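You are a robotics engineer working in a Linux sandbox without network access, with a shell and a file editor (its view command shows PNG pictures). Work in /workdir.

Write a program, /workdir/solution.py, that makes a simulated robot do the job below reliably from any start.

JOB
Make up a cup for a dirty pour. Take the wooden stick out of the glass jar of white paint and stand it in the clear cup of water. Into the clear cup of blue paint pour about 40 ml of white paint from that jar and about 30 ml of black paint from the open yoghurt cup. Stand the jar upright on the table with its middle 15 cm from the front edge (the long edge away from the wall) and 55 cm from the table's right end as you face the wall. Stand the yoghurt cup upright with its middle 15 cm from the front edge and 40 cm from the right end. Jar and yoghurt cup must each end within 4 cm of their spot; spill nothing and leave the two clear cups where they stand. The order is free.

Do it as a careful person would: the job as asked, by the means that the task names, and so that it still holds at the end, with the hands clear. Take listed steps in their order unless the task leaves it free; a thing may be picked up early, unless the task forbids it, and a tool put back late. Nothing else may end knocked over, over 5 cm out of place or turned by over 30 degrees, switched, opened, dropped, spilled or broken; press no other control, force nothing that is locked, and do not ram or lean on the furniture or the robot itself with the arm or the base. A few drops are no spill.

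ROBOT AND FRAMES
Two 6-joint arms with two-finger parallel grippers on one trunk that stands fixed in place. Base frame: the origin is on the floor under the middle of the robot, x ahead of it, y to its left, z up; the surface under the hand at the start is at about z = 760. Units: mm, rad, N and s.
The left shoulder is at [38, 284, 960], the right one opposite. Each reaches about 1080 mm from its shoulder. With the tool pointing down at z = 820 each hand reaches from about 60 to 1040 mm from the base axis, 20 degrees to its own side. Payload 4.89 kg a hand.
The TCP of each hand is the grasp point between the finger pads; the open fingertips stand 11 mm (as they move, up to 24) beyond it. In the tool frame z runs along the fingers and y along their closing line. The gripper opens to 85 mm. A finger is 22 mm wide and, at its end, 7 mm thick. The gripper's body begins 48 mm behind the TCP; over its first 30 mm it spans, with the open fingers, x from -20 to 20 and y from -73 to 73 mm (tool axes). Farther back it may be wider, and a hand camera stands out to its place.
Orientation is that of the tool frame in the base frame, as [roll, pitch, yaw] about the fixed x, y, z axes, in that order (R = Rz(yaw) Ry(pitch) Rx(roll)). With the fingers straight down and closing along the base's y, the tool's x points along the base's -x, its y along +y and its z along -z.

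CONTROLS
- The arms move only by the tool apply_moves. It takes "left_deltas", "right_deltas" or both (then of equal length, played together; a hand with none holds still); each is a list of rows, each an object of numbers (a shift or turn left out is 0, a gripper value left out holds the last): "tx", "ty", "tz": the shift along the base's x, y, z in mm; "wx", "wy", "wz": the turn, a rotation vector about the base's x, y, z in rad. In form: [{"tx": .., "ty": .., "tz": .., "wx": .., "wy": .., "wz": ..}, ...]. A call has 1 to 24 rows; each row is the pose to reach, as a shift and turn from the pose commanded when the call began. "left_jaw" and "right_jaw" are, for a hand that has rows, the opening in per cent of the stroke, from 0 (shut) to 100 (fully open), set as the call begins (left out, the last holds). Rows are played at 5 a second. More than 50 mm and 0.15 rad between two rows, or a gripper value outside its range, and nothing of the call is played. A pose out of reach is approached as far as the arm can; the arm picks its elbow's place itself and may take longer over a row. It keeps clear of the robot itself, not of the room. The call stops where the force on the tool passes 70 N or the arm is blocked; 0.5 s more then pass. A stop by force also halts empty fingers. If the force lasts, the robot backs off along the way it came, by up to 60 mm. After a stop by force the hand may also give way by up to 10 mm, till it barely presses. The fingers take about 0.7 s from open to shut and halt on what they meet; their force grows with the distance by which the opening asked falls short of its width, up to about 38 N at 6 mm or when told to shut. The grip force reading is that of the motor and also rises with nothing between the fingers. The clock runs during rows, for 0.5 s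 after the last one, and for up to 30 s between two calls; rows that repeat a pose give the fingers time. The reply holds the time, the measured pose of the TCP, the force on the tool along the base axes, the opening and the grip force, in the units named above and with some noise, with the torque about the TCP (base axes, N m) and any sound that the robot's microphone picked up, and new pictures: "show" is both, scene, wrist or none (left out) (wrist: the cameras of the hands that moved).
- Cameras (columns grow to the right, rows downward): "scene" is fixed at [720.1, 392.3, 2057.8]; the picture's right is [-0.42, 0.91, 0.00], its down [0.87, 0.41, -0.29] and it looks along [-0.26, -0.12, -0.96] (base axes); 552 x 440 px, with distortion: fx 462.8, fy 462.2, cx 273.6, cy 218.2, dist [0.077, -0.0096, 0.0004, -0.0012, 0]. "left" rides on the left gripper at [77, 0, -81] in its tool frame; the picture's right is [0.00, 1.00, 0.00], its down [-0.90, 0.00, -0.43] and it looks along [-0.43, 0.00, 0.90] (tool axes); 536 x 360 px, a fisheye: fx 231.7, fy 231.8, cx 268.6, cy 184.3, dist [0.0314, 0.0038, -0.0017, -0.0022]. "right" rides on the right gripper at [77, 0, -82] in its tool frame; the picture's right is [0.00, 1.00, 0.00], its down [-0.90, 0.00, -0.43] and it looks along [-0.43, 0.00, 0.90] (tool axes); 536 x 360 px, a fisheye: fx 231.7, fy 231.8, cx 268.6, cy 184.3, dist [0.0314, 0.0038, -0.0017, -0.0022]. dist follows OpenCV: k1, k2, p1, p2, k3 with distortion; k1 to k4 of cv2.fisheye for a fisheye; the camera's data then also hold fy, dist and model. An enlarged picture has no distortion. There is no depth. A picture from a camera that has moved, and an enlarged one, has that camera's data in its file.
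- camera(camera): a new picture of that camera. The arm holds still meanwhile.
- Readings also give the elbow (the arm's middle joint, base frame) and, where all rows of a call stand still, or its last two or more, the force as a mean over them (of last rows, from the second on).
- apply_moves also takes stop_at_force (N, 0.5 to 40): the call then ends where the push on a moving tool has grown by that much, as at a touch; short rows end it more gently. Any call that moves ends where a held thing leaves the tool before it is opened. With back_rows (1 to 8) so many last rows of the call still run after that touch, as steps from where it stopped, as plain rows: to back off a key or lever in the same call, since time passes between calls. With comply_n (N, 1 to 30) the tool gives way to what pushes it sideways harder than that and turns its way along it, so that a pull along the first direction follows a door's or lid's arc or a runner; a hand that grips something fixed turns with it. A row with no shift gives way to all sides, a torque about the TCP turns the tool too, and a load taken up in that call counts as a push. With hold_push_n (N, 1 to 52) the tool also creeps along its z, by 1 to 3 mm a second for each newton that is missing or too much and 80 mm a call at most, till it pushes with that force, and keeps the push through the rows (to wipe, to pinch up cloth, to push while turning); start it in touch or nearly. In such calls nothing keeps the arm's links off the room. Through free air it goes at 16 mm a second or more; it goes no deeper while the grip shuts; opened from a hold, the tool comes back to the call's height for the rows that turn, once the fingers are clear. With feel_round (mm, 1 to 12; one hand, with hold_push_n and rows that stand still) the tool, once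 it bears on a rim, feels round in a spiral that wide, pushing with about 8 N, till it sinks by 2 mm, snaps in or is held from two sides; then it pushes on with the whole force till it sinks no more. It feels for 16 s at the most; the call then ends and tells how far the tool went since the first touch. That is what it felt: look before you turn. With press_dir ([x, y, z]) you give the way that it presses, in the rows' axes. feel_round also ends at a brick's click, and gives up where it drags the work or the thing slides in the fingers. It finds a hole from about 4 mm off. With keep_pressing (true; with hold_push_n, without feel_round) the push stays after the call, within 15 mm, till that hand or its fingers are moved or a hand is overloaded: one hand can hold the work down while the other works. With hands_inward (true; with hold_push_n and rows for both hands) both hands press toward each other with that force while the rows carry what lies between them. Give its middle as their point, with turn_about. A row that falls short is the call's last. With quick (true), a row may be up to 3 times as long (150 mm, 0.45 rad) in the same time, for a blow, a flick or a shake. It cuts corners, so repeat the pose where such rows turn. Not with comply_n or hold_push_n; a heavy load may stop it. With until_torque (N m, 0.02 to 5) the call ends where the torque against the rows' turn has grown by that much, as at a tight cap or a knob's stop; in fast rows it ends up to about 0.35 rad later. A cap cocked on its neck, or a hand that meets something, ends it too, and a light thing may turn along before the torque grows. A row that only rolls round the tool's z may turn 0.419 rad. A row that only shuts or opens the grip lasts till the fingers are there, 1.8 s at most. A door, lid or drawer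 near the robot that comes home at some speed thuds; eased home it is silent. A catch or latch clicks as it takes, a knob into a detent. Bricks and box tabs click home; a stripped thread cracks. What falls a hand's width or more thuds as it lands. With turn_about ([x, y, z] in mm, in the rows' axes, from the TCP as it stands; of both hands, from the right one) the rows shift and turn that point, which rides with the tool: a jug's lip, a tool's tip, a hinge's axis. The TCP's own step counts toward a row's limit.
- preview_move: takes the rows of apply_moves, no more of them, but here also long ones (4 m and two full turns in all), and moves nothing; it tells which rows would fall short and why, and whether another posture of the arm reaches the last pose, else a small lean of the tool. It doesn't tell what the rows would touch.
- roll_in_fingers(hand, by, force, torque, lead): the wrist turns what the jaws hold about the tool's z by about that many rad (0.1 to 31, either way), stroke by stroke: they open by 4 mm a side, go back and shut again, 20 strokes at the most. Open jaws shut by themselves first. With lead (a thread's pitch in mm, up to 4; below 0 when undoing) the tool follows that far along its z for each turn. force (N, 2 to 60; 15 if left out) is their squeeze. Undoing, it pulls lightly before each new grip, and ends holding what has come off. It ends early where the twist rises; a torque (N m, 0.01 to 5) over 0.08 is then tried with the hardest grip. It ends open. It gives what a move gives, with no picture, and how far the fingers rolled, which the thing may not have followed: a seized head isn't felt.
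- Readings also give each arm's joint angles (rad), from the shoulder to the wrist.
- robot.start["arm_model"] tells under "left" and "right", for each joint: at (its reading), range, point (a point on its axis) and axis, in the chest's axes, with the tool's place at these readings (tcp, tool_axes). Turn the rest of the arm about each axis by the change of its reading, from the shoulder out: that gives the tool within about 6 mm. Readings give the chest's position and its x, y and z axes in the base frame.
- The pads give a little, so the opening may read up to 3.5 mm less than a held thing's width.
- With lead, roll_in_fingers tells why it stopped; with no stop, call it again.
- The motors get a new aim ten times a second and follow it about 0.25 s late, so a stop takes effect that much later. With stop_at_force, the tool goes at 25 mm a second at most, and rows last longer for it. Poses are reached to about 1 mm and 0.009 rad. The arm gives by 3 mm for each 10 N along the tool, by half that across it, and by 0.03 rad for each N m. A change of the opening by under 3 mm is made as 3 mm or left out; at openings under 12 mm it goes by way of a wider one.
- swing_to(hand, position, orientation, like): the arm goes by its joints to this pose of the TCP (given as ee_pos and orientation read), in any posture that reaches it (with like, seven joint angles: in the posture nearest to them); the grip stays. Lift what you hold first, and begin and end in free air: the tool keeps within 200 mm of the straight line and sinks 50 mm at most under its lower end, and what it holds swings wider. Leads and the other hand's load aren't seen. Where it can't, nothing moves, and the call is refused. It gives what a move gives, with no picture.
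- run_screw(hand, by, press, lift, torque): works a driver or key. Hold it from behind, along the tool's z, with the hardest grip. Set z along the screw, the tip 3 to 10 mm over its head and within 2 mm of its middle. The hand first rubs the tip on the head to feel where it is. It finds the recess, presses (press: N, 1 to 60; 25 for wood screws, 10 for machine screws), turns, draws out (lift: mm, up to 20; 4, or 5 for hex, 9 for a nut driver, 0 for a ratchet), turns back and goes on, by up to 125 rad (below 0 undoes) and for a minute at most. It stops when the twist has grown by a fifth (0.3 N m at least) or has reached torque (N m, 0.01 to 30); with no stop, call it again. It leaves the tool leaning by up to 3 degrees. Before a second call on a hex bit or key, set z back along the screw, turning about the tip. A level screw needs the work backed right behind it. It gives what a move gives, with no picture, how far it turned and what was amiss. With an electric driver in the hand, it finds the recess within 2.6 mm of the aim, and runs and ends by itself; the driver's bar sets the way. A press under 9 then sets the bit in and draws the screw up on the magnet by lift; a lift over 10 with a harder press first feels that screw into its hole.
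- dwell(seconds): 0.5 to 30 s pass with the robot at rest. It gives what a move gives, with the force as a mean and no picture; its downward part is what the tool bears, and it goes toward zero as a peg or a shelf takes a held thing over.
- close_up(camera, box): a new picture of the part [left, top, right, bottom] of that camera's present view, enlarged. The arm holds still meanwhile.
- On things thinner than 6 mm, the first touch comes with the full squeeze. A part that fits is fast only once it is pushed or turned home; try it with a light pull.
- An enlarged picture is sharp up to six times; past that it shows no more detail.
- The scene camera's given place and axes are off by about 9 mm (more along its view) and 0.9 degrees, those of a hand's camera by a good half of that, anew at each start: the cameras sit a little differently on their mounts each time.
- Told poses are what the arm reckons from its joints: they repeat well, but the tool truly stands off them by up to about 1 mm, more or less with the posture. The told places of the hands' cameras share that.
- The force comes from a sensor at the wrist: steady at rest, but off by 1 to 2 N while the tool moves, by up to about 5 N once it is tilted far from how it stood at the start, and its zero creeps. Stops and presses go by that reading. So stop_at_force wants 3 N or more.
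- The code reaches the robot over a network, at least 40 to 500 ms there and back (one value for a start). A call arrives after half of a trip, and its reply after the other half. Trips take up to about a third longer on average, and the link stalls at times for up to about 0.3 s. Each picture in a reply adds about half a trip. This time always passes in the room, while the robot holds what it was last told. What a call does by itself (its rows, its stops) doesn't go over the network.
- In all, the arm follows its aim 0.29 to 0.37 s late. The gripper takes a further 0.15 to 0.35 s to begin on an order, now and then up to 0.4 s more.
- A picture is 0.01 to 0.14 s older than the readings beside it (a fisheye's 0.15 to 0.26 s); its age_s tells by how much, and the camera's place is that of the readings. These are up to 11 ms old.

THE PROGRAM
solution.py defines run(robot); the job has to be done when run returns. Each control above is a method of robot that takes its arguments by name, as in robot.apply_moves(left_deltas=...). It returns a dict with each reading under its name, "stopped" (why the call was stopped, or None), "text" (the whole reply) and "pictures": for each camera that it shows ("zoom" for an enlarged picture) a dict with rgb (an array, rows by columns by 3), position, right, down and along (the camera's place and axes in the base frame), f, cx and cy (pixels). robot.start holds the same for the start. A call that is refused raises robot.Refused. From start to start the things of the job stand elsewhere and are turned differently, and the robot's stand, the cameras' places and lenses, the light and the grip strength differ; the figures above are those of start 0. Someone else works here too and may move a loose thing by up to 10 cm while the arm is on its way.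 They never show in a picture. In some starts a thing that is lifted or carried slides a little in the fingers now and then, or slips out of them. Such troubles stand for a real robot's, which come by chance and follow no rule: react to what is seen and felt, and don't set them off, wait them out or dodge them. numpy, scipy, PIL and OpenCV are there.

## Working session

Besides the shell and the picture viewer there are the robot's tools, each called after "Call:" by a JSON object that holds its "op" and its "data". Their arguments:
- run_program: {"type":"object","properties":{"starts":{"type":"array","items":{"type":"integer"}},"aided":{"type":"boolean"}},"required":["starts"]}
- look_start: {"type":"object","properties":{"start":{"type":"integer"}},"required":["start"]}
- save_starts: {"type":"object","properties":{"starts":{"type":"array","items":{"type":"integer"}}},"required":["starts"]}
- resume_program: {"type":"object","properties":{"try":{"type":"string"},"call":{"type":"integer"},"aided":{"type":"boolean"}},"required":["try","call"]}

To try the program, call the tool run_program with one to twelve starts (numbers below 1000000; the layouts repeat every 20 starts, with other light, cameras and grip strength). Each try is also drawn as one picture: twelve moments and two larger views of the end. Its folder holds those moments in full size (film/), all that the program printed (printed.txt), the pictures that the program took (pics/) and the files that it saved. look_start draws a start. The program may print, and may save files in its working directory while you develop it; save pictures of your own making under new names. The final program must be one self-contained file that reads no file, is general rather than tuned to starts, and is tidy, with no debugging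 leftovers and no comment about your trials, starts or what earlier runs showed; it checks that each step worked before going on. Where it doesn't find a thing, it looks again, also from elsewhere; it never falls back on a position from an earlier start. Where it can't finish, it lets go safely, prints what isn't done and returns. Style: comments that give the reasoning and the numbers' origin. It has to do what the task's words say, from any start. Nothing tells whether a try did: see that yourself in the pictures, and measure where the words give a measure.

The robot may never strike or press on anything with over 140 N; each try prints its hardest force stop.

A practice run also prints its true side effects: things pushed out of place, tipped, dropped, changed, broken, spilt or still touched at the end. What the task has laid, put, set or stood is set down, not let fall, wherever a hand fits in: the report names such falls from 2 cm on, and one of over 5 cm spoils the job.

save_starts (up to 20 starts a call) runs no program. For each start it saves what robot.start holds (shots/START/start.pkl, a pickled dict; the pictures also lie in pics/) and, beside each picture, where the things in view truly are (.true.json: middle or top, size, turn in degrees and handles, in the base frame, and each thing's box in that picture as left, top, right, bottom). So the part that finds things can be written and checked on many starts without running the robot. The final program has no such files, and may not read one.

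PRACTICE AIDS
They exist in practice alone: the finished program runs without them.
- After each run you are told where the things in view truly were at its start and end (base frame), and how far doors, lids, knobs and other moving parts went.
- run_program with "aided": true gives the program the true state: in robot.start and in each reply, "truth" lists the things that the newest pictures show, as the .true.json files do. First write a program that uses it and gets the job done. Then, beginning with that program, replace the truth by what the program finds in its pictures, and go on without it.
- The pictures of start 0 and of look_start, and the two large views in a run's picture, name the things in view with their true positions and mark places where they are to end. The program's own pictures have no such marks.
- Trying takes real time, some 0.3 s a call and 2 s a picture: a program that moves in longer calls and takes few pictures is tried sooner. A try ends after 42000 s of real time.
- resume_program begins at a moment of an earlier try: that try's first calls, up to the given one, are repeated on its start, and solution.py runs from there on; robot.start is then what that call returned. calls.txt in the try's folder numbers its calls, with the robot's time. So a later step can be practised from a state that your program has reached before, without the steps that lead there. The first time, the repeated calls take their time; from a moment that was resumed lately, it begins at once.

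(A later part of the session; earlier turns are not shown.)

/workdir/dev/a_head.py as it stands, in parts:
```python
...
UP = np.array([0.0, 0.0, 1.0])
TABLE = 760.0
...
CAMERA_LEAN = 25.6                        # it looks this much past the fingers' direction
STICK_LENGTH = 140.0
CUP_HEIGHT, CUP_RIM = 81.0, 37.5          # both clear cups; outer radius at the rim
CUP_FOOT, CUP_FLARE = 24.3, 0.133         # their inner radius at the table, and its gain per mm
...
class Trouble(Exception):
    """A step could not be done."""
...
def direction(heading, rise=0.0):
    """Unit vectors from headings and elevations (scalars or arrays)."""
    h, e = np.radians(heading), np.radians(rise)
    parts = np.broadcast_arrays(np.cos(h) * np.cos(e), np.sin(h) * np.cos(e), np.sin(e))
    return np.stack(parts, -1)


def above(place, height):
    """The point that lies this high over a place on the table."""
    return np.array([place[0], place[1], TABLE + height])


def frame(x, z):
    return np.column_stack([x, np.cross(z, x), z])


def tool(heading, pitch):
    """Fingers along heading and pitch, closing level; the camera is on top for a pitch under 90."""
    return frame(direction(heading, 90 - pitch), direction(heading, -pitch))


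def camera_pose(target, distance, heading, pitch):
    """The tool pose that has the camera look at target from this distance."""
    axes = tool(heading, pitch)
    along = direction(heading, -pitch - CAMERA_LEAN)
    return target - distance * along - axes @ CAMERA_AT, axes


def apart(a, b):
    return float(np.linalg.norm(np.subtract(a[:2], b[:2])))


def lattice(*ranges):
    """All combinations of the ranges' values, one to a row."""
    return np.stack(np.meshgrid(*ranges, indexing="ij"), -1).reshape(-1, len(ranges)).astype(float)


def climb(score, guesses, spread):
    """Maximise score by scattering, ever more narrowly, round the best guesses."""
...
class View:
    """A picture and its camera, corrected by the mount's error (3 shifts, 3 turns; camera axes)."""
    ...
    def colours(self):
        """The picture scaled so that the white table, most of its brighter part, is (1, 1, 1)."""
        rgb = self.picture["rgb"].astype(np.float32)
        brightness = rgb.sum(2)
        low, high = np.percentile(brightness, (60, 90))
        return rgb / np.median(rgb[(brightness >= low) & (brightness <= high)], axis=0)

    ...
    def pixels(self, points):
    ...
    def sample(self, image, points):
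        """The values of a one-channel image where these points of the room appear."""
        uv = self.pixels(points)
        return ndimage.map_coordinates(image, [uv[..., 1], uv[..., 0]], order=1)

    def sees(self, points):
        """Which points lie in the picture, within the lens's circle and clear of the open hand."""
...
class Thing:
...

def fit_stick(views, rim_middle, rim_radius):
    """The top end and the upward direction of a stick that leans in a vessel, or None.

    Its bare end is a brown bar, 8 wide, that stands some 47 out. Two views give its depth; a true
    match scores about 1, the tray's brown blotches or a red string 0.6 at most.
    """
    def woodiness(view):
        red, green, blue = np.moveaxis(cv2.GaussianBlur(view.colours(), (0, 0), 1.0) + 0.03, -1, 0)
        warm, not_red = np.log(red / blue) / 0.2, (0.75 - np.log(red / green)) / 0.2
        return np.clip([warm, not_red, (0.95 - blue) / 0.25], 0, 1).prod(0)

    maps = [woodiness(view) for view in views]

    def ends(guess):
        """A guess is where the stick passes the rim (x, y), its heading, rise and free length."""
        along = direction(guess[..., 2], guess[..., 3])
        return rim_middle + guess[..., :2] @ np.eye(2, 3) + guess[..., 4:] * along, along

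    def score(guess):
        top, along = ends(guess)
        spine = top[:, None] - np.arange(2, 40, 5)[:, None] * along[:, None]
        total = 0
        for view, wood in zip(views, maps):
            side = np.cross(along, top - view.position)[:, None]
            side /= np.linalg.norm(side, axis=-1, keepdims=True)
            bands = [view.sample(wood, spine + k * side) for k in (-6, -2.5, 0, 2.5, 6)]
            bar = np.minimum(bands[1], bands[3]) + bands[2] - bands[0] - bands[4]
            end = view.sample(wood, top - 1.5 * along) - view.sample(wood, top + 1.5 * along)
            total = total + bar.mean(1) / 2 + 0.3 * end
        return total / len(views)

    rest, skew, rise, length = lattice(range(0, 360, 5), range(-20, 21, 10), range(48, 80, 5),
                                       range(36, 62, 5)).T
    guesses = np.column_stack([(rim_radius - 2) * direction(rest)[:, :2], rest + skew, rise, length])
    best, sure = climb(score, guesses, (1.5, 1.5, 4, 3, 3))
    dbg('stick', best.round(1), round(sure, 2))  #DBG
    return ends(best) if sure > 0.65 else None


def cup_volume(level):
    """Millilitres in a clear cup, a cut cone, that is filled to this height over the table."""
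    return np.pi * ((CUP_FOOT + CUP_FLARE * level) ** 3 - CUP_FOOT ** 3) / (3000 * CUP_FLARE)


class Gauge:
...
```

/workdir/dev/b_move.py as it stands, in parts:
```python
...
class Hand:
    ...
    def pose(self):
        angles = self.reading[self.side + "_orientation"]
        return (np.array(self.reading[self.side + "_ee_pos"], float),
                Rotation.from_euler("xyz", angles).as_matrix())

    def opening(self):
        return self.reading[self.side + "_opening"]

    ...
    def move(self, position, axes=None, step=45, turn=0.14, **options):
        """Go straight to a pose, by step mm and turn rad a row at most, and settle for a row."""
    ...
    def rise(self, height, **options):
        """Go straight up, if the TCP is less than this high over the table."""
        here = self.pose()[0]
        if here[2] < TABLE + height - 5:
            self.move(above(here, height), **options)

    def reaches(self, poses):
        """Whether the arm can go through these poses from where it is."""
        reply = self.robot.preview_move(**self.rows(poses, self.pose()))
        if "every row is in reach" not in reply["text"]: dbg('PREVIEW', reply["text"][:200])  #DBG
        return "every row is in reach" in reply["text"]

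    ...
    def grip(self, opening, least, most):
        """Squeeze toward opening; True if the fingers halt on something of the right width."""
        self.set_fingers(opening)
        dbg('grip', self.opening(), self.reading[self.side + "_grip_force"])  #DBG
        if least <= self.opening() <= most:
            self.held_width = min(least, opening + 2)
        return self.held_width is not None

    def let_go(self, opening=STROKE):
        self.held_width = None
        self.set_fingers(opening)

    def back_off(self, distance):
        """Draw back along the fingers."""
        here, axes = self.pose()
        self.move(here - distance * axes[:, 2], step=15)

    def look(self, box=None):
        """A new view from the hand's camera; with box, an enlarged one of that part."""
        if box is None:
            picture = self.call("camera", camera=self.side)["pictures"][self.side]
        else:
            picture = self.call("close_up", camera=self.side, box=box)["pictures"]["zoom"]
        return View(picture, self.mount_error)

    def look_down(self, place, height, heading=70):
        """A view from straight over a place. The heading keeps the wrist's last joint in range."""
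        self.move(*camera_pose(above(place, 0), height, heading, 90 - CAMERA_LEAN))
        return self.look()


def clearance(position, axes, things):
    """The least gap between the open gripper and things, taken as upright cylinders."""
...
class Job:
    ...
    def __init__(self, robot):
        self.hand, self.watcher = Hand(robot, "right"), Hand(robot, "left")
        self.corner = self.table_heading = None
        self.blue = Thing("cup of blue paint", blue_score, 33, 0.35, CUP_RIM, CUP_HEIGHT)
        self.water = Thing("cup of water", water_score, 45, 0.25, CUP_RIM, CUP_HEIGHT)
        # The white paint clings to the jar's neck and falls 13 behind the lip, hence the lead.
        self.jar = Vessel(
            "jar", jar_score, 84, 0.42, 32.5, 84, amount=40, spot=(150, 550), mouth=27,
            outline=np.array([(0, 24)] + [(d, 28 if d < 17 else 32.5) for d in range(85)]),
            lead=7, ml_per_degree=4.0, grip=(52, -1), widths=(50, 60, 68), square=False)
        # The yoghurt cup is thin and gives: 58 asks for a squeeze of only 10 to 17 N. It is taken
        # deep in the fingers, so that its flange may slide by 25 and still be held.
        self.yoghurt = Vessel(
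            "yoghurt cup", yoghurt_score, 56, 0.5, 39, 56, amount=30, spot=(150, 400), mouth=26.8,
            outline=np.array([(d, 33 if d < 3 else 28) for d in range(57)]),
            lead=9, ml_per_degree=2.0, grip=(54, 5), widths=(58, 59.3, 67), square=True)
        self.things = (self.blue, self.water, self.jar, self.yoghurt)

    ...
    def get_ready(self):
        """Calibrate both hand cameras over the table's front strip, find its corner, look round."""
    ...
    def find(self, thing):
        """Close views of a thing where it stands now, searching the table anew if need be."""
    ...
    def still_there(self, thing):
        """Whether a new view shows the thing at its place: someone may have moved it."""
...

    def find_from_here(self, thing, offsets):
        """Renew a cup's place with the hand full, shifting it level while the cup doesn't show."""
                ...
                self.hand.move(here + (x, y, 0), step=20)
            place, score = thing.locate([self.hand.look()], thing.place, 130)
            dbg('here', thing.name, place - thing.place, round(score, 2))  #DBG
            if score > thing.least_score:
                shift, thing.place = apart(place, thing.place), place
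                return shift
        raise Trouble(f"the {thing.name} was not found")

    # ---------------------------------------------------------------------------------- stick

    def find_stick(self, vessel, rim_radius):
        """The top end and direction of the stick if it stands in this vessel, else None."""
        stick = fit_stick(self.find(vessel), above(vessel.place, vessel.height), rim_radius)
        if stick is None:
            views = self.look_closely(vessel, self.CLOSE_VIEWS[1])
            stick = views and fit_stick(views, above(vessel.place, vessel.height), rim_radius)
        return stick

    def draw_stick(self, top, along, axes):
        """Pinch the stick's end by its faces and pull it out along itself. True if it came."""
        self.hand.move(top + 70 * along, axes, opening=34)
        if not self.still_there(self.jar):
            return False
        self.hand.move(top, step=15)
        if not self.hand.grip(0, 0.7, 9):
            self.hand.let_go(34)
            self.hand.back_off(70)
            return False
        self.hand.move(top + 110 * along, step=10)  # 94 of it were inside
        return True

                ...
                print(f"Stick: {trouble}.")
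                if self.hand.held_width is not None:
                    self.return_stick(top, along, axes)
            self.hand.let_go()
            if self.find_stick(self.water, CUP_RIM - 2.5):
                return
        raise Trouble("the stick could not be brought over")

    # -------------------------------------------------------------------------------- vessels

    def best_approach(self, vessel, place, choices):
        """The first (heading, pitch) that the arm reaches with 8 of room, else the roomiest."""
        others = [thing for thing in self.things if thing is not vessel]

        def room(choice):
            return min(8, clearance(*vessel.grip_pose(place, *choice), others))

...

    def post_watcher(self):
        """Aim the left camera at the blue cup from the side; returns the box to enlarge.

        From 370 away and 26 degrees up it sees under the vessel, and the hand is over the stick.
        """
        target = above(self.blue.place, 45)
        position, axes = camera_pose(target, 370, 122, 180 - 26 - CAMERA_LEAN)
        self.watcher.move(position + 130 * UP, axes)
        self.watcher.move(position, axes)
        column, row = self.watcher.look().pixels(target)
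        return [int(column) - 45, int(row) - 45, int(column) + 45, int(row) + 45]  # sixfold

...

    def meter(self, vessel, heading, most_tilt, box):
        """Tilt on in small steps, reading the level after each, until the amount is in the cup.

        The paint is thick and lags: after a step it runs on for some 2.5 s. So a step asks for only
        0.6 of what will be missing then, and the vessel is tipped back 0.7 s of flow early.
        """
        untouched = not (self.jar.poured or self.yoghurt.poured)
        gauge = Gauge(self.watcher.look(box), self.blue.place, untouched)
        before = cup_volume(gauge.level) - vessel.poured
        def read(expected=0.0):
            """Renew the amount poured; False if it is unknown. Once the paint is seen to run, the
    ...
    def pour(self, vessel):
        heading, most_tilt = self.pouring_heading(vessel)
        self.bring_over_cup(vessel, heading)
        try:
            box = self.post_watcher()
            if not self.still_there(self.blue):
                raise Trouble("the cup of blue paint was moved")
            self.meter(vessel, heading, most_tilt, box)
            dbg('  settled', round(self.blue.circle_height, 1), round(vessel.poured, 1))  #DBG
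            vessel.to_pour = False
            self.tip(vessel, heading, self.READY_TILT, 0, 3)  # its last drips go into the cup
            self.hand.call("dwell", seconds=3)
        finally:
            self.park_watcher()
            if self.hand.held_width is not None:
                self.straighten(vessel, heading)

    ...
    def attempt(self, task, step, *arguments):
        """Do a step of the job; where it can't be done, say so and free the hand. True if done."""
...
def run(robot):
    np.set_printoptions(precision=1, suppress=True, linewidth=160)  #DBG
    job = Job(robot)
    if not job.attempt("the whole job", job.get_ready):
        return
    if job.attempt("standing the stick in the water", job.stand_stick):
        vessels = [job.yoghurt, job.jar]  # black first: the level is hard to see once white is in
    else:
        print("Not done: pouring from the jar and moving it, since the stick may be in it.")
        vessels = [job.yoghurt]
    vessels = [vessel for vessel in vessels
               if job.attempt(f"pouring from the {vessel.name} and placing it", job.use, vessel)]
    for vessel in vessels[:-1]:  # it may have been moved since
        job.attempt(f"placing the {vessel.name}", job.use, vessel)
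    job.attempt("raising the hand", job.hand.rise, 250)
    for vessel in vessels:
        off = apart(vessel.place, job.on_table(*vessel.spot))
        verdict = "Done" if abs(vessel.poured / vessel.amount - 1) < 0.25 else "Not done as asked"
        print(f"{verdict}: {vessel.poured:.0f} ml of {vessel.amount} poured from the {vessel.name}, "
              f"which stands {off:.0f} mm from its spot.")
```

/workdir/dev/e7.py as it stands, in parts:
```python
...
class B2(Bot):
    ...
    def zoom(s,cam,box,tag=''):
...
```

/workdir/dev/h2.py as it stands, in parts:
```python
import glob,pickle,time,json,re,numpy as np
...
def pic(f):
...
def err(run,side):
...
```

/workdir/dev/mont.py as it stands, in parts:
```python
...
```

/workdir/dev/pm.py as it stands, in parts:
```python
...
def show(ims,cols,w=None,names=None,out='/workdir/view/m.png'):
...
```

View /workdir/view/m.png

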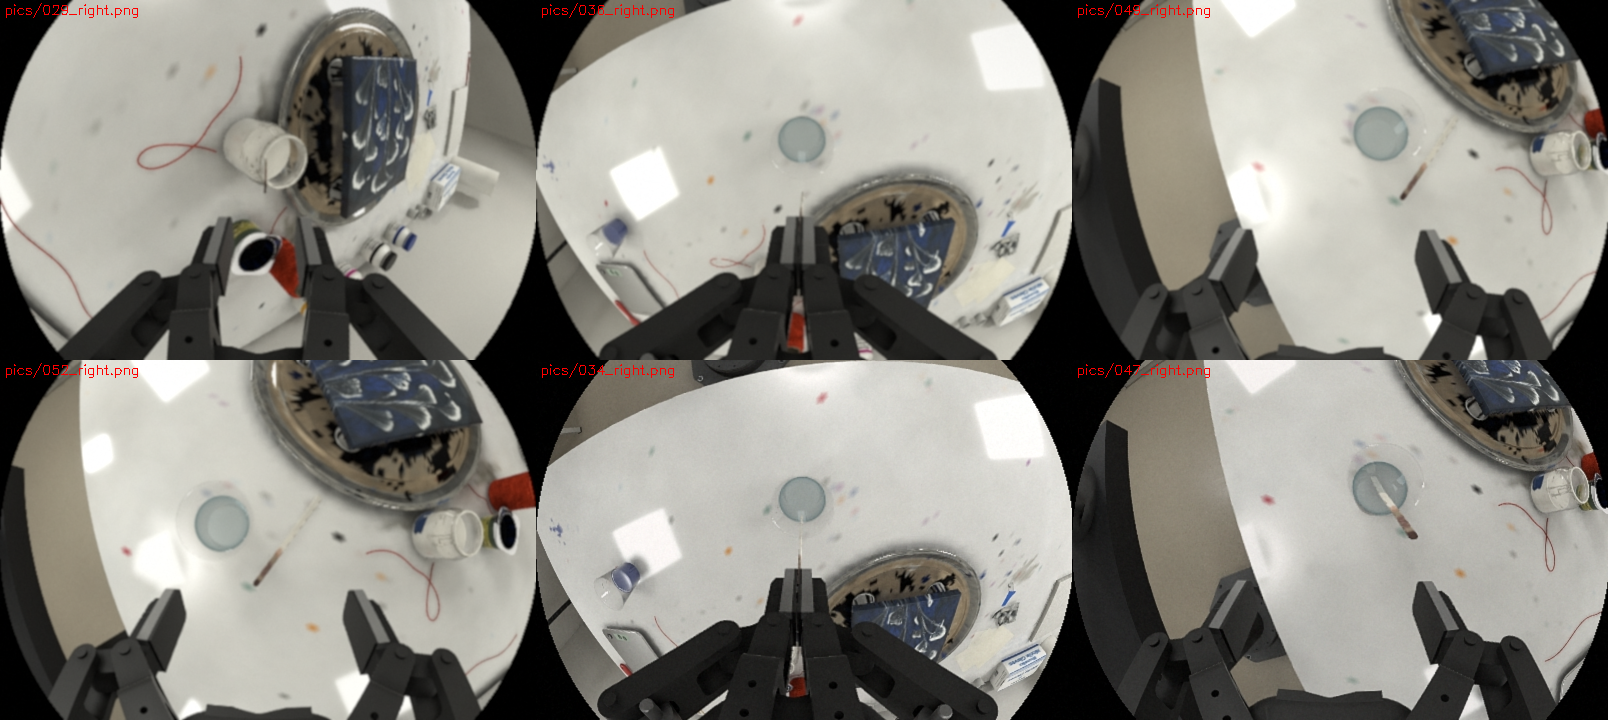

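```bash
cd /workdir; cp solution.py dev/sol_019.py; cat dev/a_head.py dev/b_move.py > solution.py; cat >> solution.py <<'E'

def run(robot):
    job = Job(robot); h = job.hand; w = job.watcher
    p, A = h.pose()
    print(p, A.round(2), h.opening())
    box = [268-60, 130, 268+60, 250]
    h.look(box)
    for d in ((0, 50, 0), (-60, 0, 0), (0, 0, 0)):
        h.move(p + d, step=20); h.look(); h.look(box)
    target = p - 60 * UP
    for head, down in ((90, 26), (90, 45)):
        position, axes = camera_pose(target, 300, head, 180 - down - CAMERA_LEAN)
        w.move(position, axes)
        v = w.look(); c, r = v.pixels(target)
        w.look([int(c) - 70, int(r) - 70, int(c) + 70, int(r) + 70])
E
sed -n 24,30p runs/019_start57/calls.txt
```

```text
24 37.8 s apply_moves
25 40.6 s apply_moves
26 43.7 s apply_moves
27 47.2 s apply_moves
28 47.4 s camera
29 48.7 s apply_moves
30 51.0 s apply_moves
```

Call:
{"op": "resume_program", "data": {"try": "019_start56", "call": 28}}

```text
start 56: the program ran to its end; ended at 68 s after 16 calls; force stops 0; side effects: stir stick is still touched; picture: runs/020_start56/film.png
truly, at the start (base frame, mm): stir stick middle [841.0, 130.0, 824.0], turned -99.0 degrees; mixing cup middle [588.0, 245.0, 801.0], turned -161.0 degrees; paint jar middle [843.0, 139.0, 802.0], turned -90.0 degrees; cup of blue middle [712.0, -192.0, 801.0], turned 90.0 degrees; table front strip top [515.0, 350.0, 760.0], turned -90.0 degrees; yoghurt cup middle [972.0, 102.0, 788.0], turned -90.0 degrees; small riser cup middle [776.0, 305.0, 780.0], turned -90.0 degrees; kitchen scale tare button middle [844.0, -365.0, 779.0], slid to -0.0 (shut 0.0, open 2.0)
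truly, at the end (base frame, mm): stir stick middle [613.0, 244.0, 924.0], turned 173.0 degrees; mixing cup middle [588.0, 245.0, 801.0], turned -161.0 degrees; paint jar middle [843.0, 140.0, 802.0], turned -90.0 degrees; cup of blue middle [712.0, -192.0, 801.0], turned 90.0 degrees; table front strip top [515.0, 350.0, 760.0], turned -90.0 degrees; yoghurt cup middle [972.0, 102.0, 788.0], turned -90.0 degrees; small riser cup middle [776.0, 305.0, 780.0], turned -90.0 degrees; small riser cup middle [779.0, 453.0, 780.0], turned -90.0 degrees; pulling string middle [809.0, 80.0, 761.0]; flower painting middle [881.0, 377.0, 805.0], turned -91.0 degrees; round drip tray middle [875.0, 381.0, 770.0], turned -90.0 degrees
truly, parts that move: kitchen scale tare button slides from 0 (shut) to 2 (open) mm: -0 at the start, -0 to -0 on the way, -0 at the end
[ 589.3  246.2 1010.1] [[-0.99  0.15  0.  ]
 [ 0.15  0.99  0.01]
 [-0.    0.01 -1.  ]] 1.5
```

Call:
{"op": "resume_program", "data": {"try": "019_start57", "call": 28}}

```text
start 57: the program ran to its end; ended at 60 s after 16 calls; force stops 0; side effects: stir stick is still touched; picture: runs/021_start57/film.png
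truly, at the start (base frame, mm): stir stick middle [841.0, 131.0, 824.0], turned -99.0 degrees; mixing cup middle [561.0, 220.0, 801.0], turned 90.0 degrees; paint jar middle [843.0, 140.0, 802.0], turned -90.0 degrees; cup of blue middle [660.0, -157.0, 801.0], turned 72.0 degrees; table front strip top [515.0, 350.0, 760.0], turned -90.0 degrees; yoghurt cup middle [972.0, 102.0, 788.0], turned -90.0 degrees
truly, at the end (base frame, mm): stir stick middle [562.0, 220.0, 941.0], turned -177.0 degrees; mixing cup middle [561.0, 220.0, 801.0], turned 90.0 degrees; paint jar middle [843.0, 140.0, 802.0], turned -90.0 degrees; cup of blue middle [660.0, -157.0, 801.0], turned 72.0 degrees; table front strip top [515.0, 350.0, 760.0], turned -90.0 degrees; yoghurt cup middle [972.0, 102.0, 788.0], turned -90.0 degrees; small riser cup middle [776.0, 305.0, 780.0], turned -90.0 degrees; pulling string middle [809.0, 80.0, 761.0]; small riser cup middle [779.0, 453.0, 780.0], turned -90.0 degrees; flower painting middle [881.0, 377.0, 805.0], turned -91.0 degrees; round drip tray middle [875.0, 381.0, 770.0], turned -90.0 degrees
truly, parts that move: kitchen scale tare button slides from 0 (shut) to 2 (open) mm: -0 at the start, -0 to -0 on the way, -0 at the end
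[ 561.   220.  1009.9] [[-0.99  0.14  0.  ]
 [ 0.14  0.99 -0.  ]
 [-0.   -0.   -1.  ]] 1.6
```

```bash
cd /workdir; ls runs/020_start56/pics runs/021_start57/pics | grep png | paste -s; python3 dev/mont.py 6 300 runs/020_start56/pics/*zoom.png runs/021_start57/pics/*zoom.png
```

```text
037_right.png	038_zoom.png	040_right.png	041_zoom.png	044_right.png	045_zoom.png	047_right.png	048_zoom.png	051_left.png	052_zoom.png	054_left.png	055_zoom.png	035_right.png	036_zoom.png	039_right.png	040_zoom.png	042_right.png	043_zoom.png	045_right.png	046_zoom.png	049_left.png	050_zoom.png	052_left.png	053_zoom.png
```

View /workdir/view/m.png

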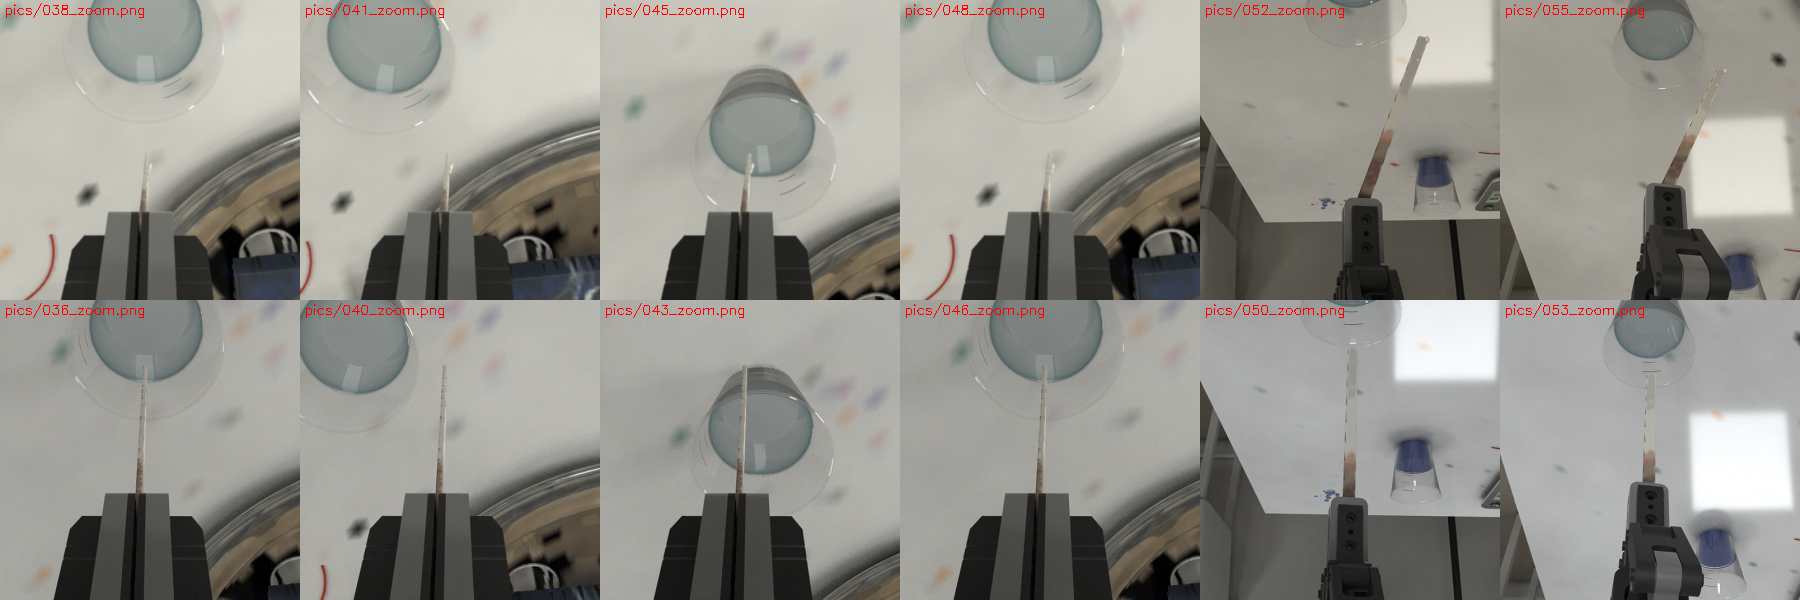

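```bash
cd /workdir; python3 - <<'E'
p='dev/a_head.py'; s=open(p).read()
def rep(a,b):
    global s
    assert s.count(a)==1,(a,s.count(a))
    s=s.replace(a,b)
rep('''def fit_stick(views, rim_middle, rim_radius):''','''def woodiness(view):
    """From 0 to 1, how much each pixel looks like the stick's bare end: warm, dull and not red."""
    red, green, blue = np.moveaxis(cv2.GaussianBlur(view.colours(), (0, 0), 1.0) + 0.03, -1, 0)
    warm, not_red = np.log(red / blue) / 0.2, (0.75 - np.log(red / green)) / 0.2
    return np.clip([warm, not_red, (0.95 - blue) / 0.25], 0, 1).prod(0)


def wood_bar(view, wood, spine, side):
    """From -1 to 1, how well rows of points lie along a brown bar, 8 wide, with none beside it."""
    bands = [view.sample(wood, spine + k * side) for k in (-6, -2.5, 0, 2.5, 6)]
    return (np.minimum(bands[1], bands[3]) + bands[2] - bands[0] - bands[4]).mean(1) / 2


def stick_turn(view, position, axes):
    """By how much the held stick has turned about the closing line, or None if it doesn't show.

    It is seen on its face. The brown that shows past the fingertips finds it, and the faint edges
    of the painted part, where there are any, sharpen the angle.
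    """
    wood = woodiness(view)
    shade = np.log(cv2.GaussianBlur(view.colours(), (0, 0), 1.5).mean(2) + 0.1)

    def parts(guess):
        """A guess is how far off the fingers' middle it passes their tips, 24 out, and its turn."""
        turned = axes @ Rotation.from_euler("y", guess[:, 1:], degrees=True).as_matrix()
        side, along = turned[:, None, :, 0], turned[:, None, :, 2]
        root = position + 24 * axes[:, 2] + guess[:, :1, None] * axes[:, 0]
        spine = root + np.arange(4, 105, 3)[:, None] * along
        edges = [view.sample(shade, spine + 3.2 * k * side) - view.sample(shade, spine + 5 * k * side)
                 for k in (-1, 1)]
        return wood_bar(view, wood, spine[:, :6], side), np.minimum(np.abs(edges), 0.1).mean((0, 2)) / 0.1

    best, _ = climb(lambda guess: sum(parts(guess)), lattice(range(-16, 17), range(-60, 61)), (0.5, 0.5))
    dbg('turn', best, np.round(parts(best[None]), 2).ravel().tolist())  #DBG
    return best[1] if parts(best[None])[0][0] > 0.3 else None


def fit_stick(views, rim_middle, rim_radius):''')
rep('''    def woodiness(view):
        red, green, blue = np.moveaxis(cv2.GaussianBlur(view.colours(), (0, 0), 1.0) + 0.03, -1, 0)
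        warm, not_red = np.log(red / blue) / 0.2, (0.75 - np.log(red / green)) / 0.2
        return np.clip([warm, not_red, (0.95 - blue) / 0.25], 0, 1).prod(0)

''','')
rep('''            bands = [view.sample(wood, spine + k * side) for k in (-6, -2.5, 0, 2.5, 6)]
            bar = np.minimum(bands[1], bands[3]) + bands[2] - bands[0] - bands[4]
''','')
rep("total = total + bar.mean(1) / 2 + 0.3 * end","total = total + wood_bar(view, wood, spine, side) + 0.3 * end")
open(p,'w').write(s)
E
cat > dev/t30.py <<'E'
from h2 import *
def dbg(*a): print(*a)
out=[]
for run,src,p,x in (('020_start56','019_start56',[589.3,246.2,1010.1],[-.989,.15,0]),('021_start57','019_start57',[561,220,1009.9],[-.99,.14,0])):
    e=err('../runs/'+src,'left'); A=frame(np.array(x),-UP); p=np.array(p)
    for f in sorted(glob.glob(f'../runs/{run}/pics/*zoom.png'))[-2:]:
        v=View(pic(f),e); t=time.time(); print(stick_turn(v,p,A),time.time()-t)
        X=p+lattice(np.arange(0,150,.3),np.arange(-60,30,.3)).reshape(500,300,2)@A[:,[2,0]].T
        col=v.colours(); out.append(np.dstack([v.sample(col[...,k],X) for k in range(3)])*200)
        out.append(np.dstack([v.sample(woodiness(v),X)]*3)*255)
show(out,8,200)
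E
cd dev; python3 t30.py
```

```text
-20.289358064302107 0.34574031829833984
-20.719280383724954 0.38429880142211914
-0.594070885852061 0.35871458053588867
-0.4749599623416201 0.3698008060455322
```

View /workdir/view/m.png

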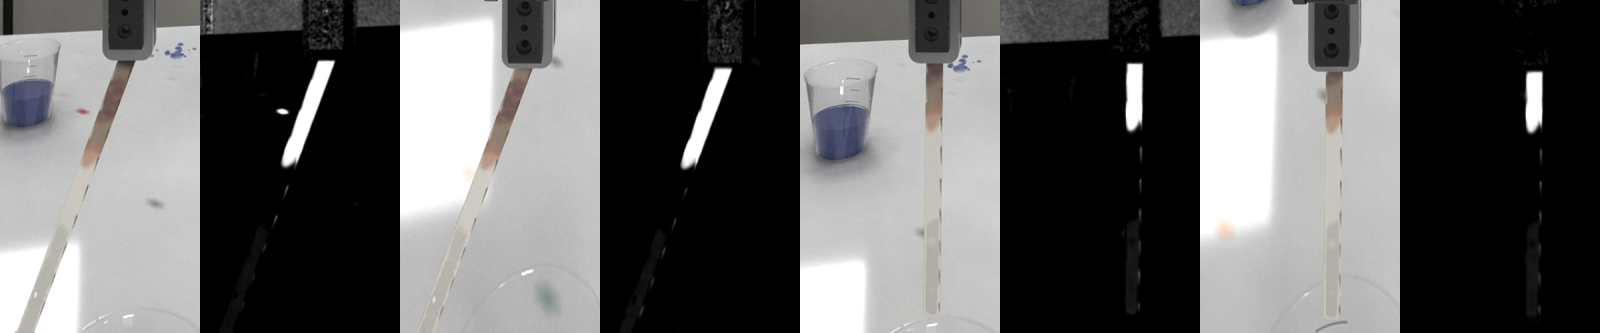

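```bash
cd /workdir; python3 - <<'E'
p='dev/a_head.py'; s=open(p).read()
def rep(a,b):
    global s
    assert s.count(a)==1,(a,s.count(a))
    s=s.replace(a,b)
i=s.index('def stick_turn('); j=s.index('def fit_stick(')
s=s[:i]+'''def fit_held_stick(view, position, axes):
    """How far off their middle a stick leaves the fingertips and how it is turned, or None.

    It is seen on its face, and can only turn in that plane. The brown past the fingertips finds it;
    the faint edges of the painted part sharpen the angle.
    """
    wood = woodiness(view)
    shade = np.log(cv2.GaussianBlur(view.colours(), (0, 0), 1.5).mean(2) + 0.1)

    def signs(guess):
        turned = axes @ Rotation.from_euler("y", guess[:, 1:], degrees=True).as_matrix()
        side, along = turned[:, None, :, 0], turned[:, None, :, 2]
        pinch = position + FINGERTIPS * axes[:, 2] + guess[:, :1, None] * axes[:, 0]
        spine = pinch + np.arange(6, 100, 3)[:, None] * along
        edges = [view.sample(shade, spine + 3.2 * k * side) - view.sample(shade, spine + 5 * k * side)
                 for k in (-1, 1)]
        sharpness = np.minimum(np.abs(edges) / 0.1, 1).mean((0, 2))
        return wood_bar(view, wood, spine[:, :5], side), sharpness

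    guesses = lattice(range(-16, 17), range(-60, 61))
    best, _ = climb(lambda guess: sum(signs(guess)), guesses, (0.5, 0.5))
    dbg('held stick', best, np.round(signs(best[None]), 2).ravel().tolist())  #DBG
    return tuple(best) if signs(best[None])[0] > 0.4 else None


def fit_fallen_stick(view):
    """The bare end and the heading from there of a stick that lies under the camera, or None.

    Its brown part is 55 long and darkest at the end.
    """
    wood, grey = woodiness(view), view.colours().mean(2)

    def score(guess):
        along, side = direction(guess[:, 2:]), direction(guess[:, 2:] + 90)
        end = guess[:, None, :2] @ np.eye(2, 3) + above(view.position, 2)
        spine = end + np.arange(2, 55, 5)[:, None] * along
        shades = view.sample(grey, spine)
        bar = wood_bar(view, wood, spine, side) * view.sees(spine).all(1)
        return bar + 0.3 * (shades[:, -3:] - shades[:, :3]).mean(1)

    guesses = lattice(range(-150, 151, 3), range(-150, 151, 3), range(0, 360, 10))
    brown = view.sample(wood, guesses * (1, 1, 0) + above(view.position, 2))
    best, sure = climb(score, guesses[np.argsort(-brown)[:50000]], (2, 2, 4))
    dbg('fallen stick', view.position[:2] + best[:2], best[2], round(sure, 2))  #DBG
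    return (view.position[:2] + best[:2], best[2]) if sure > 0.75 else None


'''+s[j:]
rep("STICK_LENGTH = 140.0\n","FINGERTIPS = 24.0                         # how far the shut fingers end past the TCP\n")
open(p,'w').write(s)

p='dev/b_move.py'; s=open(p).read()
i=s.index('    def draw_stick('); j=s.index('    # -------------------------------------------------------------------------------- vessels')
s=s[:i]+'''    def draw_stick(self, top, along):
        """Pinch the stick's end by its faces and pull it out along itself.

        Returns its hold (shift and turn in the fingers), or None if it didn't come.
        """
        lean = np.degrees(np.arctan2(along[1], along[0]))
        axes = frame(direction((lean + 60) % 180 + 30), -along)  # across it, in the wrist's range
        self.hand.move(top + 70 * along, axes, opening=34)
        if not self.still_there(self.jar):
            return None
        self.hand.move(top - 10 * along, step=15)  # the fingertips stay 12 clear of the jar
        if not self.hand.grip(0, 0.7, 9):
            self.hand.let_go(34)
            self.hand.back_off(80)
            return None
        self.stick_in_jar = False
        self.hand.move(top + 110 * along, step=10)  # 94 of it were inside
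        return 0, 0

    def pick_up_stick(self):
        """Look for the stick along its way from the jar to the water, and pinch it off the table.

        The fingers slant along it by 50 degrees, so that it can be stood up later, and take its
        edges with their lower corners. Returns its hold, or None if it didn't come.
        """
        for place in np.linspace(self.jar.place, self.water.place, 4):
            stick = fit_fallen_stick(self.hand.look_down(place, 290))
            if stick:
                break
        else:
            raise Trouble("the stick is neither in the jar nor on the table")
        self.stick_in_jar = False
        end, heading = stick
        turn = 50 if (heading - 30) % 360 < 180 else -50  # whichever is in the wrist's range
        axes = tool(heading, 50) if turn > 0 else tool(heading + 180, 130)
        corner = np.array([-11 * np.sign(turn), 0, FINGERTIPS])
        position = above(end, 0) + 20 * direction(heading) - axes @ corner
        if clearance(position, axes, self.things) < 0 or not self.hand.reaches([(position, axes)]):
            raise Trouble("the stick lies where the hand can't get at it")
        self.hand.move(position + 150 * UP, axes, opening=24)
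        self.hand.move(position + 10 * UP, step=20)
        self.hand.move(position - 6 * UP, step=1, touch=4)
        dbg('table', self.hand.pose()[0] - position, self.hand.reading["right_wrist_force"])  #DBG
        held = self.hand.grip(0, 4, 12)
        self.hand.rise(150, step=10)
        return (corner[0], turn) if held else None

    def dip_stick(self, vessel, hold):
        """Lower the stick upright to a vessel's floor, lean it to the rim and let it go.

        It may slide by 20 and turn by 20 degrees in the fingers and would then miss. So the other
        hand looks at it first, and it is let go only once it has felt the floor.
        """
        def pose(foot, length, rise=90):
            """The tool pose that has the stick, this long past the fingertips, on its foot."""
            along = direction(-90, rise)
            turn = Rotation.from_euler("y", -hold[1], degrees=True).as_matrix()
            axes = frame(direction(180), -along) @ turn
            return foot + length * along - axes @ (hold[0], 0, FINGERTIPS), axes

        for _ in range(4):
            self.hand.move(above(vessel.place, 260), tool(180, 90), step=25, turn=0.12)
            box = self.post_watcher(above(vessel.place, 190), 300, 90, 40, 70)
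            hold = fit_held_stick(self.watcher.look(box), *self.hand.pose()) or hold
            self.park_watcher()
            if self.find_from_here(vessel, ((0, 0), (50, 0), (0, -60), (-50, 0), (0, 60))) > 15:
                continue
            floor = above(vessel.place, 3)  # the floor is 3 thick
            self.hand.move(*pose(floor, 230), step=25, turn=0.1)
            self.hand.move(*pose(floor, 140), step=15)  # 106 to 126 are free
            if self.hand.move(*pose(floor, 92), step=2, touch=3):
                break
            self.hand.move(*pose(floor, 230), step=15)
        else:
            raise Trouble(f"the floor of the {vessel.name} was not felt")
        length = self.hand.pose()[0][2] - pose(floor, 0)[0][2]
        dbg('stick length', length)  #DBG
        self.hand.move(*pose(floor, length + 5), step=8)
        # It comes to rest at 55 degrees; at 65 it is still clear of the rim and has little way left.
        self.hand.move(*pose(floor + (0, 14, 2), length, 65), step=8, turn=0.06)
        self.hand.let_go(30)
        self.hand.back_off(70)

    def stand_stick(self):
        """Bring the stick over to the water, from wherever it is, till it is seen standing there."""
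        for _ in range(5):
            self.find(self.water)
            stick = self.find_stick(self.jar, 24)
            self.stick_in_jar = self.stick_in_jar or stick is not None
            hold = 0, 0
            try:
                hold = self.draw_stick(*stick) if stick else self.pick_up_stick()
                if hold is None:
                    self.hand.let_go()
                    continue
                self.dip_stick(self.water, hold)
            except Trouble as trouble:
                print(f"The stick: {trouble}.")
                if self.hand.held_width is not None:
                    self.dip_stick(self.jar, hold)
            self.hand.let_go()
            if self.find_stick(self.water, CUP_RIM - 2.5):
                self.stick_in_jar = False
                return
        raise Trouble("the stick could not be brought over")

'''+s[j:]
i=s.index('    def post_watcher('); j=s.index('    def meter(')
s=s[:i]+s[j:]
rep('''    # ---------------------------------------------------------------------------------- stick
''','''    def post_watcher(self, target, distance, heading, dip, half):
        """Aim the left camera at a point, from that heading and dip degrees up. Returns the box,
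        half pixels to each side of the point, to enlarge."""
        position, axes = camera_pose(target, distance, heading, 180 - dip - CAMERA_LEAN)
        self.watcher.move(above(position, max(position[2] - TABLE, 280)), axes)
        self.watcher.move(position, axes)
        column, row = map(int, self.watcher.look().pixels(target))
        return [column - half, row - half, column + half, row + half]

    def park_watcher(self):
        self.watcher.rise(300)
        self.watcher.move(self.PARK, tool(180, 90))

    # ---------------------------------------------------------------------------------- stick
''')
rep('''            box = self.post_watcher()
''','''            # From here the camera sees under the vessel, and its hand is over the stick.
            box = self.post_watcher(above(self.blue.place, 45), 370, 122, 26, 45)
''')
rep('''        self.corner = self.table_heading = None
''','''        self.corner = self.table_heading = None
        self.stick_in_jar = True  # till it is known to be elsewhere
''')
rep('''    if job.attempt("standing the stick in the water", job.stand_stick):
        vessels = [job.yoghurt, job.jar]  # black first: the level is hard to see once white is in
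    else:
        print("Not done: pouring from the jar and moving it, since the stick may be in it.")
        vessels = [job.yoghurt]
''','''    job.attempt("standing the stick in the water", job.stand_stick)
    vessels = [job.yoghurt, job.jar]  # black first: its level is hard to see once white is in
    if job.stick_in_jar:
        print("Not done: pouring from the jar and moving it, since the stick may be in it.")
        vessels.remove(job.jar)
''')
open(p,'w').write(s)
E
cat > dev/t31.py <<'E'
from h2 import *
import sys
def dbg(*a): print(*a)
for run,ids in (('019_start56',(49,52,54,56,59,61,63,66,68,71)),('019_start57',None),('019_start46',None)):
    e=err('../runs/'+run,'right')
    fs=[f'../runs/{run}/pics/{k:03d}_right.png' for k in ids] if ids else sorted(glob.glob(f'../runs/{run}/pics/*_right.png'))[6:16]
    for f in fs:
        t=time.time(); v=View(pic(f),e); print(f[-30:],v.position,fit_fallen_stick(v),round(time.time()-t,1))
E
cd dev; rm -f dbg.txt; python3 t31.py >/dev/null; cat dbg.txt; python3 t31.py | head -12; python3 -c "
from h2 import *
print(camera_pose(above([600,-200],45),370,122,180-26-CAMERA_LEAN)[0], camera_pose(above([600,200],190),300,90,180-40-CAMERA_LEAN)[0])"
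```

```text
fallen stick [591.49 165.46] 33.77399339173767 0.85
fallen stick [591.26 165.56] 33.93352685398083 0.84
fallen stick [591.63 165.74] 33.887600264646856 0.85
fallen stick [591.82 165.82] 33.7125514893064 0.81
fallen stick [591.38 165.63] 33.81874026409929 0.84
fallen stick [591.34 165.49] 33.94310781666188 0.84
fallen stick [771.62 237.62] 135.09256764737637 0.62
fallen stick [800.45 220.09] 146.47253376545055 0.68
fallen stick [839.89 100.2 ] 241.89236857366348 0.5
fallen stick [796.9  289.37] 0.8660374277476207 0.74
fallen stick [339.75 196.07] -0.8627323012212823 0.37
fallen stick [446.58 148.38] 65.85851403037981 0.31
fallen stick [774.2  235.77] 137.37373223402395 0.66
fallen stick [799.05 220.91] 146.05628370238136 0.75
fallen stick [836.2  100.91] 243.762817617504 0.57
fallen stick [372.32 225.84] 79.97667612199925 0.48
fallen stick [593.06 151.5 ] 107.28507999154375 0.84
fallen stick [522.11 151.64] 64.43263659111444 0.9
fallen stick [889.9  190.24] 129.00275881005996 0.6
fallen stick [835.73 208.22] 158.00187868929297 0.76
fallen stick [342.88 102.88] 51.196821638304165 0.28
fallen stick [709.56 272.91] 85.32670595539972 0.38
fallen stick [719.41 186.6 ] 134.89409365072038 0.65
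fallen stick [753.62  40.94] 59.6873458584635 0.64
fallen stick [788.02  49.07] 242.02384241883894 0.55
fallen stick [345.79 232.18] 318.68794257395876 0.35
fallen stick [582.25 106.15] 106.13677913361458 0.79
fallen stick [511.61 106.12] 64.2350967399102 0.88
fallen stick [981.44 142.46] 38.715619316757376 0.63
fallen stick [952.5   89.06] 89.57924877928437 0.6
019_start56/pics/049_right.png [ 523.65  206.29 1049.27] (array([591.49, 165.46]), np.float64(33.77399339173767)) 0.8
019_start56/pics/052_right.png [ 623.75  205.79 1049.46] (array([591.26, 165.56]), np.float64(33.93352685398083)) 0.8
019_start56/pics/054_right.png [ 556.75  155.89 1048.16] (array([591.63, 165.74]), np.float64(33.887600264646856)) 0.8
019_start56/pics/056_right.png [ 577.64  255.79 1048.75] (array([591.82, 165.82]), np.float64(33.7125514893064)) 0.8
019_start56/pics/059_right.png [ 522.35  205.19 1049.35] (array([591.38, 165.63]), np.float64(33.81874026409929)) 0.7
019_start56/pics/061_right.png [ 623.45  205.19 1048.85] (array([591.34, 165.49]), np.float64(33.94310781666188)) 0.8
019_start56/pics/063_right.png [ 779.86  101.39 1048.67] None 0.8
019_start56/pics/066_right.png [ 881.35  100.18 1049.45] None 0.8
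019_start56/pics/068_right.png [ 815.25   52.09 1047.97] None 0.8
019_start56/pics/071_right.png [ 835.55  151.48 1048.76] None 0.9
019_start57/pics/018_right.png [ 498.52  177.32 1051.71] None 0.8
019_start57/pics/020_right.png [ 598.09  178.02 1051.44] None 0.8
[482.58 -12.08 951.15] [ 600.    326.02 1100.42]
```

```bash
cd /workdir; python3 - <<'E'
p='dev/a_head.py'; s=open(p).read()
def rep(a,b):
    global s
    assert s.count(a)==1,(a,s.count(a))
    s=s.replace(a,b)
rep('''    Its brown part is 55 long and darkest at the end.
''','''    Its brown part is 55 long, darkest at the end, and has white table on both sides.
''')
rep('''        bar = wood_bar(view, wood, spine, side) * view.sees(spine).all(1)
''','''        beside = np.minimum(view.sample(grey, spine + 9 * side), view.sample(grey, spine - 9 * side))
        bar = wood_bar(view, wood, spine, side) * ((beside > 0.7) & view.sees(spine)).mean(1)
''')
rep("if sure > 0.75 else None","if sure > 0.65 else None")
open(p,'w').write(s)
p='dev/b_move.py'; s=open(p).read()
rep("above(position, max(position[2] - TABLE, 280))","above(position, 320)")
rep('''        for place in np.linspace(self.jar.place, self.water.place, 4):
            stick = fit_fallen_stick(self.hand.look_down(place, 290))
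            if stick:
                break
        else:
''','''        for place in np.linspace(self.jar.place, self.water.place, 4):
            glimpse = fit_fallen_stick(self.hand.look_down(place, 290))
            stick = glimpse and fit_fallen_stick(self.hand.look_down(glimpse[0] - 40, 290))
            if stick and apart(stick[0], glimpse[0]) < 8:  # else it doesn't lie flat
                break
        else:
''')
open(p,'w').write(s)
E
cd dev; rm -f dbg.txt; python3 t31.py >/dev/null; cat dbg.txt; cd ..; cat dev/a_head.py dev/b_move.py > solution.py; cat >> solution.py <<'E'

def run(robot):
    np.set_printoptions(precision=1, suppress=True, linewidth=160)
    job = Job(robot)
    job.get_ready()
    print(job.attempt("stick", job.stand_stick), job.stick_in_jar)
E
```

```text
fallen stick [591.46 165.44] 33.762434732303056 0.85
fallen stick [591.26 165.56] 33.93352685398083 0.84
fallen stick [591.63 165.74] 33.887600264646856 0.85
fallen stick [591.82 165.82] 33.7125514893064 0.81
fallen stick [591.38 165.63] 33.81874026409929 0.84
fallen stick [591.34 165.49] 33.94310781666188 0.84
fallen stick [828.29  78.7 ] 129.04903086921905 0.48
fallen stick [840.36 100.67] 241.01100800519728 0.45
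fallen stick [839.88 100.16] 241.88987313213343 0.5
fallen stick [839.21  99.95] 242.16223690998314 0.47
fallen stick [375.38 149.31] 81.63924350154731 0.33
fallen stick [668.2   56.84] 135.45082567731043 0.33
fallen stick [877.75  92.51] 113.09157827777821 0.6
fallen stick [800.31  94.34] 56.60600308627588 0.61
fallen stick [805.11 103.99] 175.25486608822496 0.57
fallen stick [357.74 256.97] -0.7023052108580751 0.39
fallen stick [592.47 152.77] 107.03682598375795 0.77
fallen stick [521.84 151.27] 64.29575132620181 0.9
fallen stick [840.41 102.14] 238.87686713294187 0.52
fallen stick [835.15 207.97] 157.29985367933557 0.51
fallen stick [342.87 102.87] 51.14489012977426 0.28
fallen stick [738.12  76.48] 305.91656872987386 0.37
fallen stick [827.86  40.72] 112.62990087638003 0.57
fallen stick [754.28  41.55] 60.25552726172098 0.63
fallen stick [787.21  47.85] 242.17719367604496 0.54
fallen stick [345.79 232.18] 318.68794257395876 0.35
fallen stick [582.2  104.25] 104.73851647077325 0.76
fallen stick [511.48 106.05] 64.11153140620235 0.88
fallen stick [788.94  50.31] 239.01394160959057 0.4
fallen stick [999.39 134.13] -0.08929388334035764 0.34
```

Call:
{"op": "resume_program", "data": {"try": "019_start56", "call": 37}}

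```text
start 56: the program ran to its end; ended at 300 s after 160 calls; force stops 0; side effects: none; picture: runs/022_start56/film.png
truly, at the start (base frame, mm): stir stick middle [841.0, 130.0, 824.0], turned -99.0 degrees; mixing cup middle [588.0, 245.0, 801.0], turned -161.0 degrees; paint jar middle [843.0, 139.0, 802.0], turned -90.0 degrees; cup of blue middle [712.0, -192.0, 801.0], turned 90.0 degrees; table front strip top [515.0, 350.0, 760.0], turned -90.0 degrees; yoghurt cup middle [972.0, 102.0, 788.0], turned -90.0 degrees; small riser cup middle [776.0, 305.0, 780.0], turned -90.0 degrees; kitchen scale tare button middle [844.0, -365.0, 779.0], slid to -0.0 (shut 0.0, open 2.0)
truly, at the end (base frame, mm): stir stick middle [646.0, 202.0, 761.0], turned -146.0 degrees; mixing cup middle [583.0, 244.0, 801.0], turned -163.0 degrees; paint jar middle [843.0, 140.0, 802.0], turned -90.0 degrees; cup of blue middle [712.0, -192.0, 801.0], turned 90.0 degrees; table front strip top [515.0, 350.0, 760.0], turned -90.0 degrees; yoghurt cup middle [972.0, 102.0, 788.0], turned -90.0 degrees; small riser cup middle [776.0, 305.0, 780.0], turned -90.0 degrees; pulling string middle [809.0, 80.0, 761.0]; small riser cup middle [779.0, 453.0, 780.0], turned -90.0 degrees; flower painting middle [881.0, 377.0, 805.0], turned -91.0 degrees
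truly, parts that move: kitchen scale tare button slides from 0 (shut) to 2 (open) mm: -0 at the start, -0 to -0 on the way, -0 at the end
The stick: the stick lies where the hand can't get at it.
The stick: the stick lies where the hand can't get at it.
The stick: the stick lies where the hand can't get at it.
The stick: the stick lies where the hand can't get at it.
The stick: the stick lies where the hand can't get at it.
Not done: stick (the stick could not be brought over).
False False
```

```bash
cd /workdir; head -24 runs/022_start56/dbg.txt | cut -c1-260; cd dev; python3 - <<'E'
from h2 import *
class T: place=np.array([584.6,245.3]); radius=37.5; height=81
for d in (8,14,20):
  for pitch in (40,50,60):
    axes=tool(33.8,pitch); c=np.array([-11,0,24.]); p=above([591.4,165.5],0)+d*direction(33.8)-axes@c
    print(d,pitch,clearance(p,axes,[T]))
E
```

```text
mount [-3.8  1.1  7.3] 1.0
mount [ 2.8 -0.8  2.2] 0.8333333333333334
corner 0.900219955444336 0.7381385167439778
corner (array([ 376.4, -499.9,  760. ]), np.float64(0.0))
survey [('cup of blue paint', array([ 714.1, -190.6]), 0.62), ('cup of water', array([585.2, 245.9]), 0.78), ('jar', array([844.1, 141.9]), 0.88), ('yoghurt cup', array([972.4, 102.4]), 0.77)]
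close cup of water [584.4 244.7] 0.95
close jar [843.3 141.5] 0.91
stick [-3.3 24.5 58.4 48.2 71.5] 0.43
close jar [843.4 141.6] 0.91
stick [ -5.9 -27.9 236.1  72.1  40. ] 0.34
fallen stick [825.7  73. ] 62.6873612095291 0.43
fallen stick [814.9  93.7] 125.24309408976151 0.43
fallen stick [591.9 165.6] 33.87377733024546 0.74
fallen stick [591.4 164.8] 33.91590874618688 0.85
close cup of water [584.3 244.5] 0.95
stick [-33.8   1.5 188.3  40.2  56.9] 0.19
close cup of water [584.5 244.7] 0.86
stick [ -1.9 -29.3 291.9  45.1  64.1] 0.21
close cup of water [584.2 244.8] 0.95
close jar [843.4 141.3] 0.85
stick [-2.1 24.4 61.2 49.  70.2] 0.43
close jar [843.4 141.8] 0.99
stick [ 21.2  -8.3 348.   45.4  60.5] 0.31
fallen stick [823.7  69.4] 62.40425529809812 0.45
8 40 -4.195322468755627
8 50 -7.5223076845573225
8 60 -10.395228685441854
14 40 -8.751187979665133
14 50 -11.659671950198607
14 60 -13.996830300930082
20 40 -12.684947316176626
20 50 -14.943779774010057
20 60 -16.473128054984844
```

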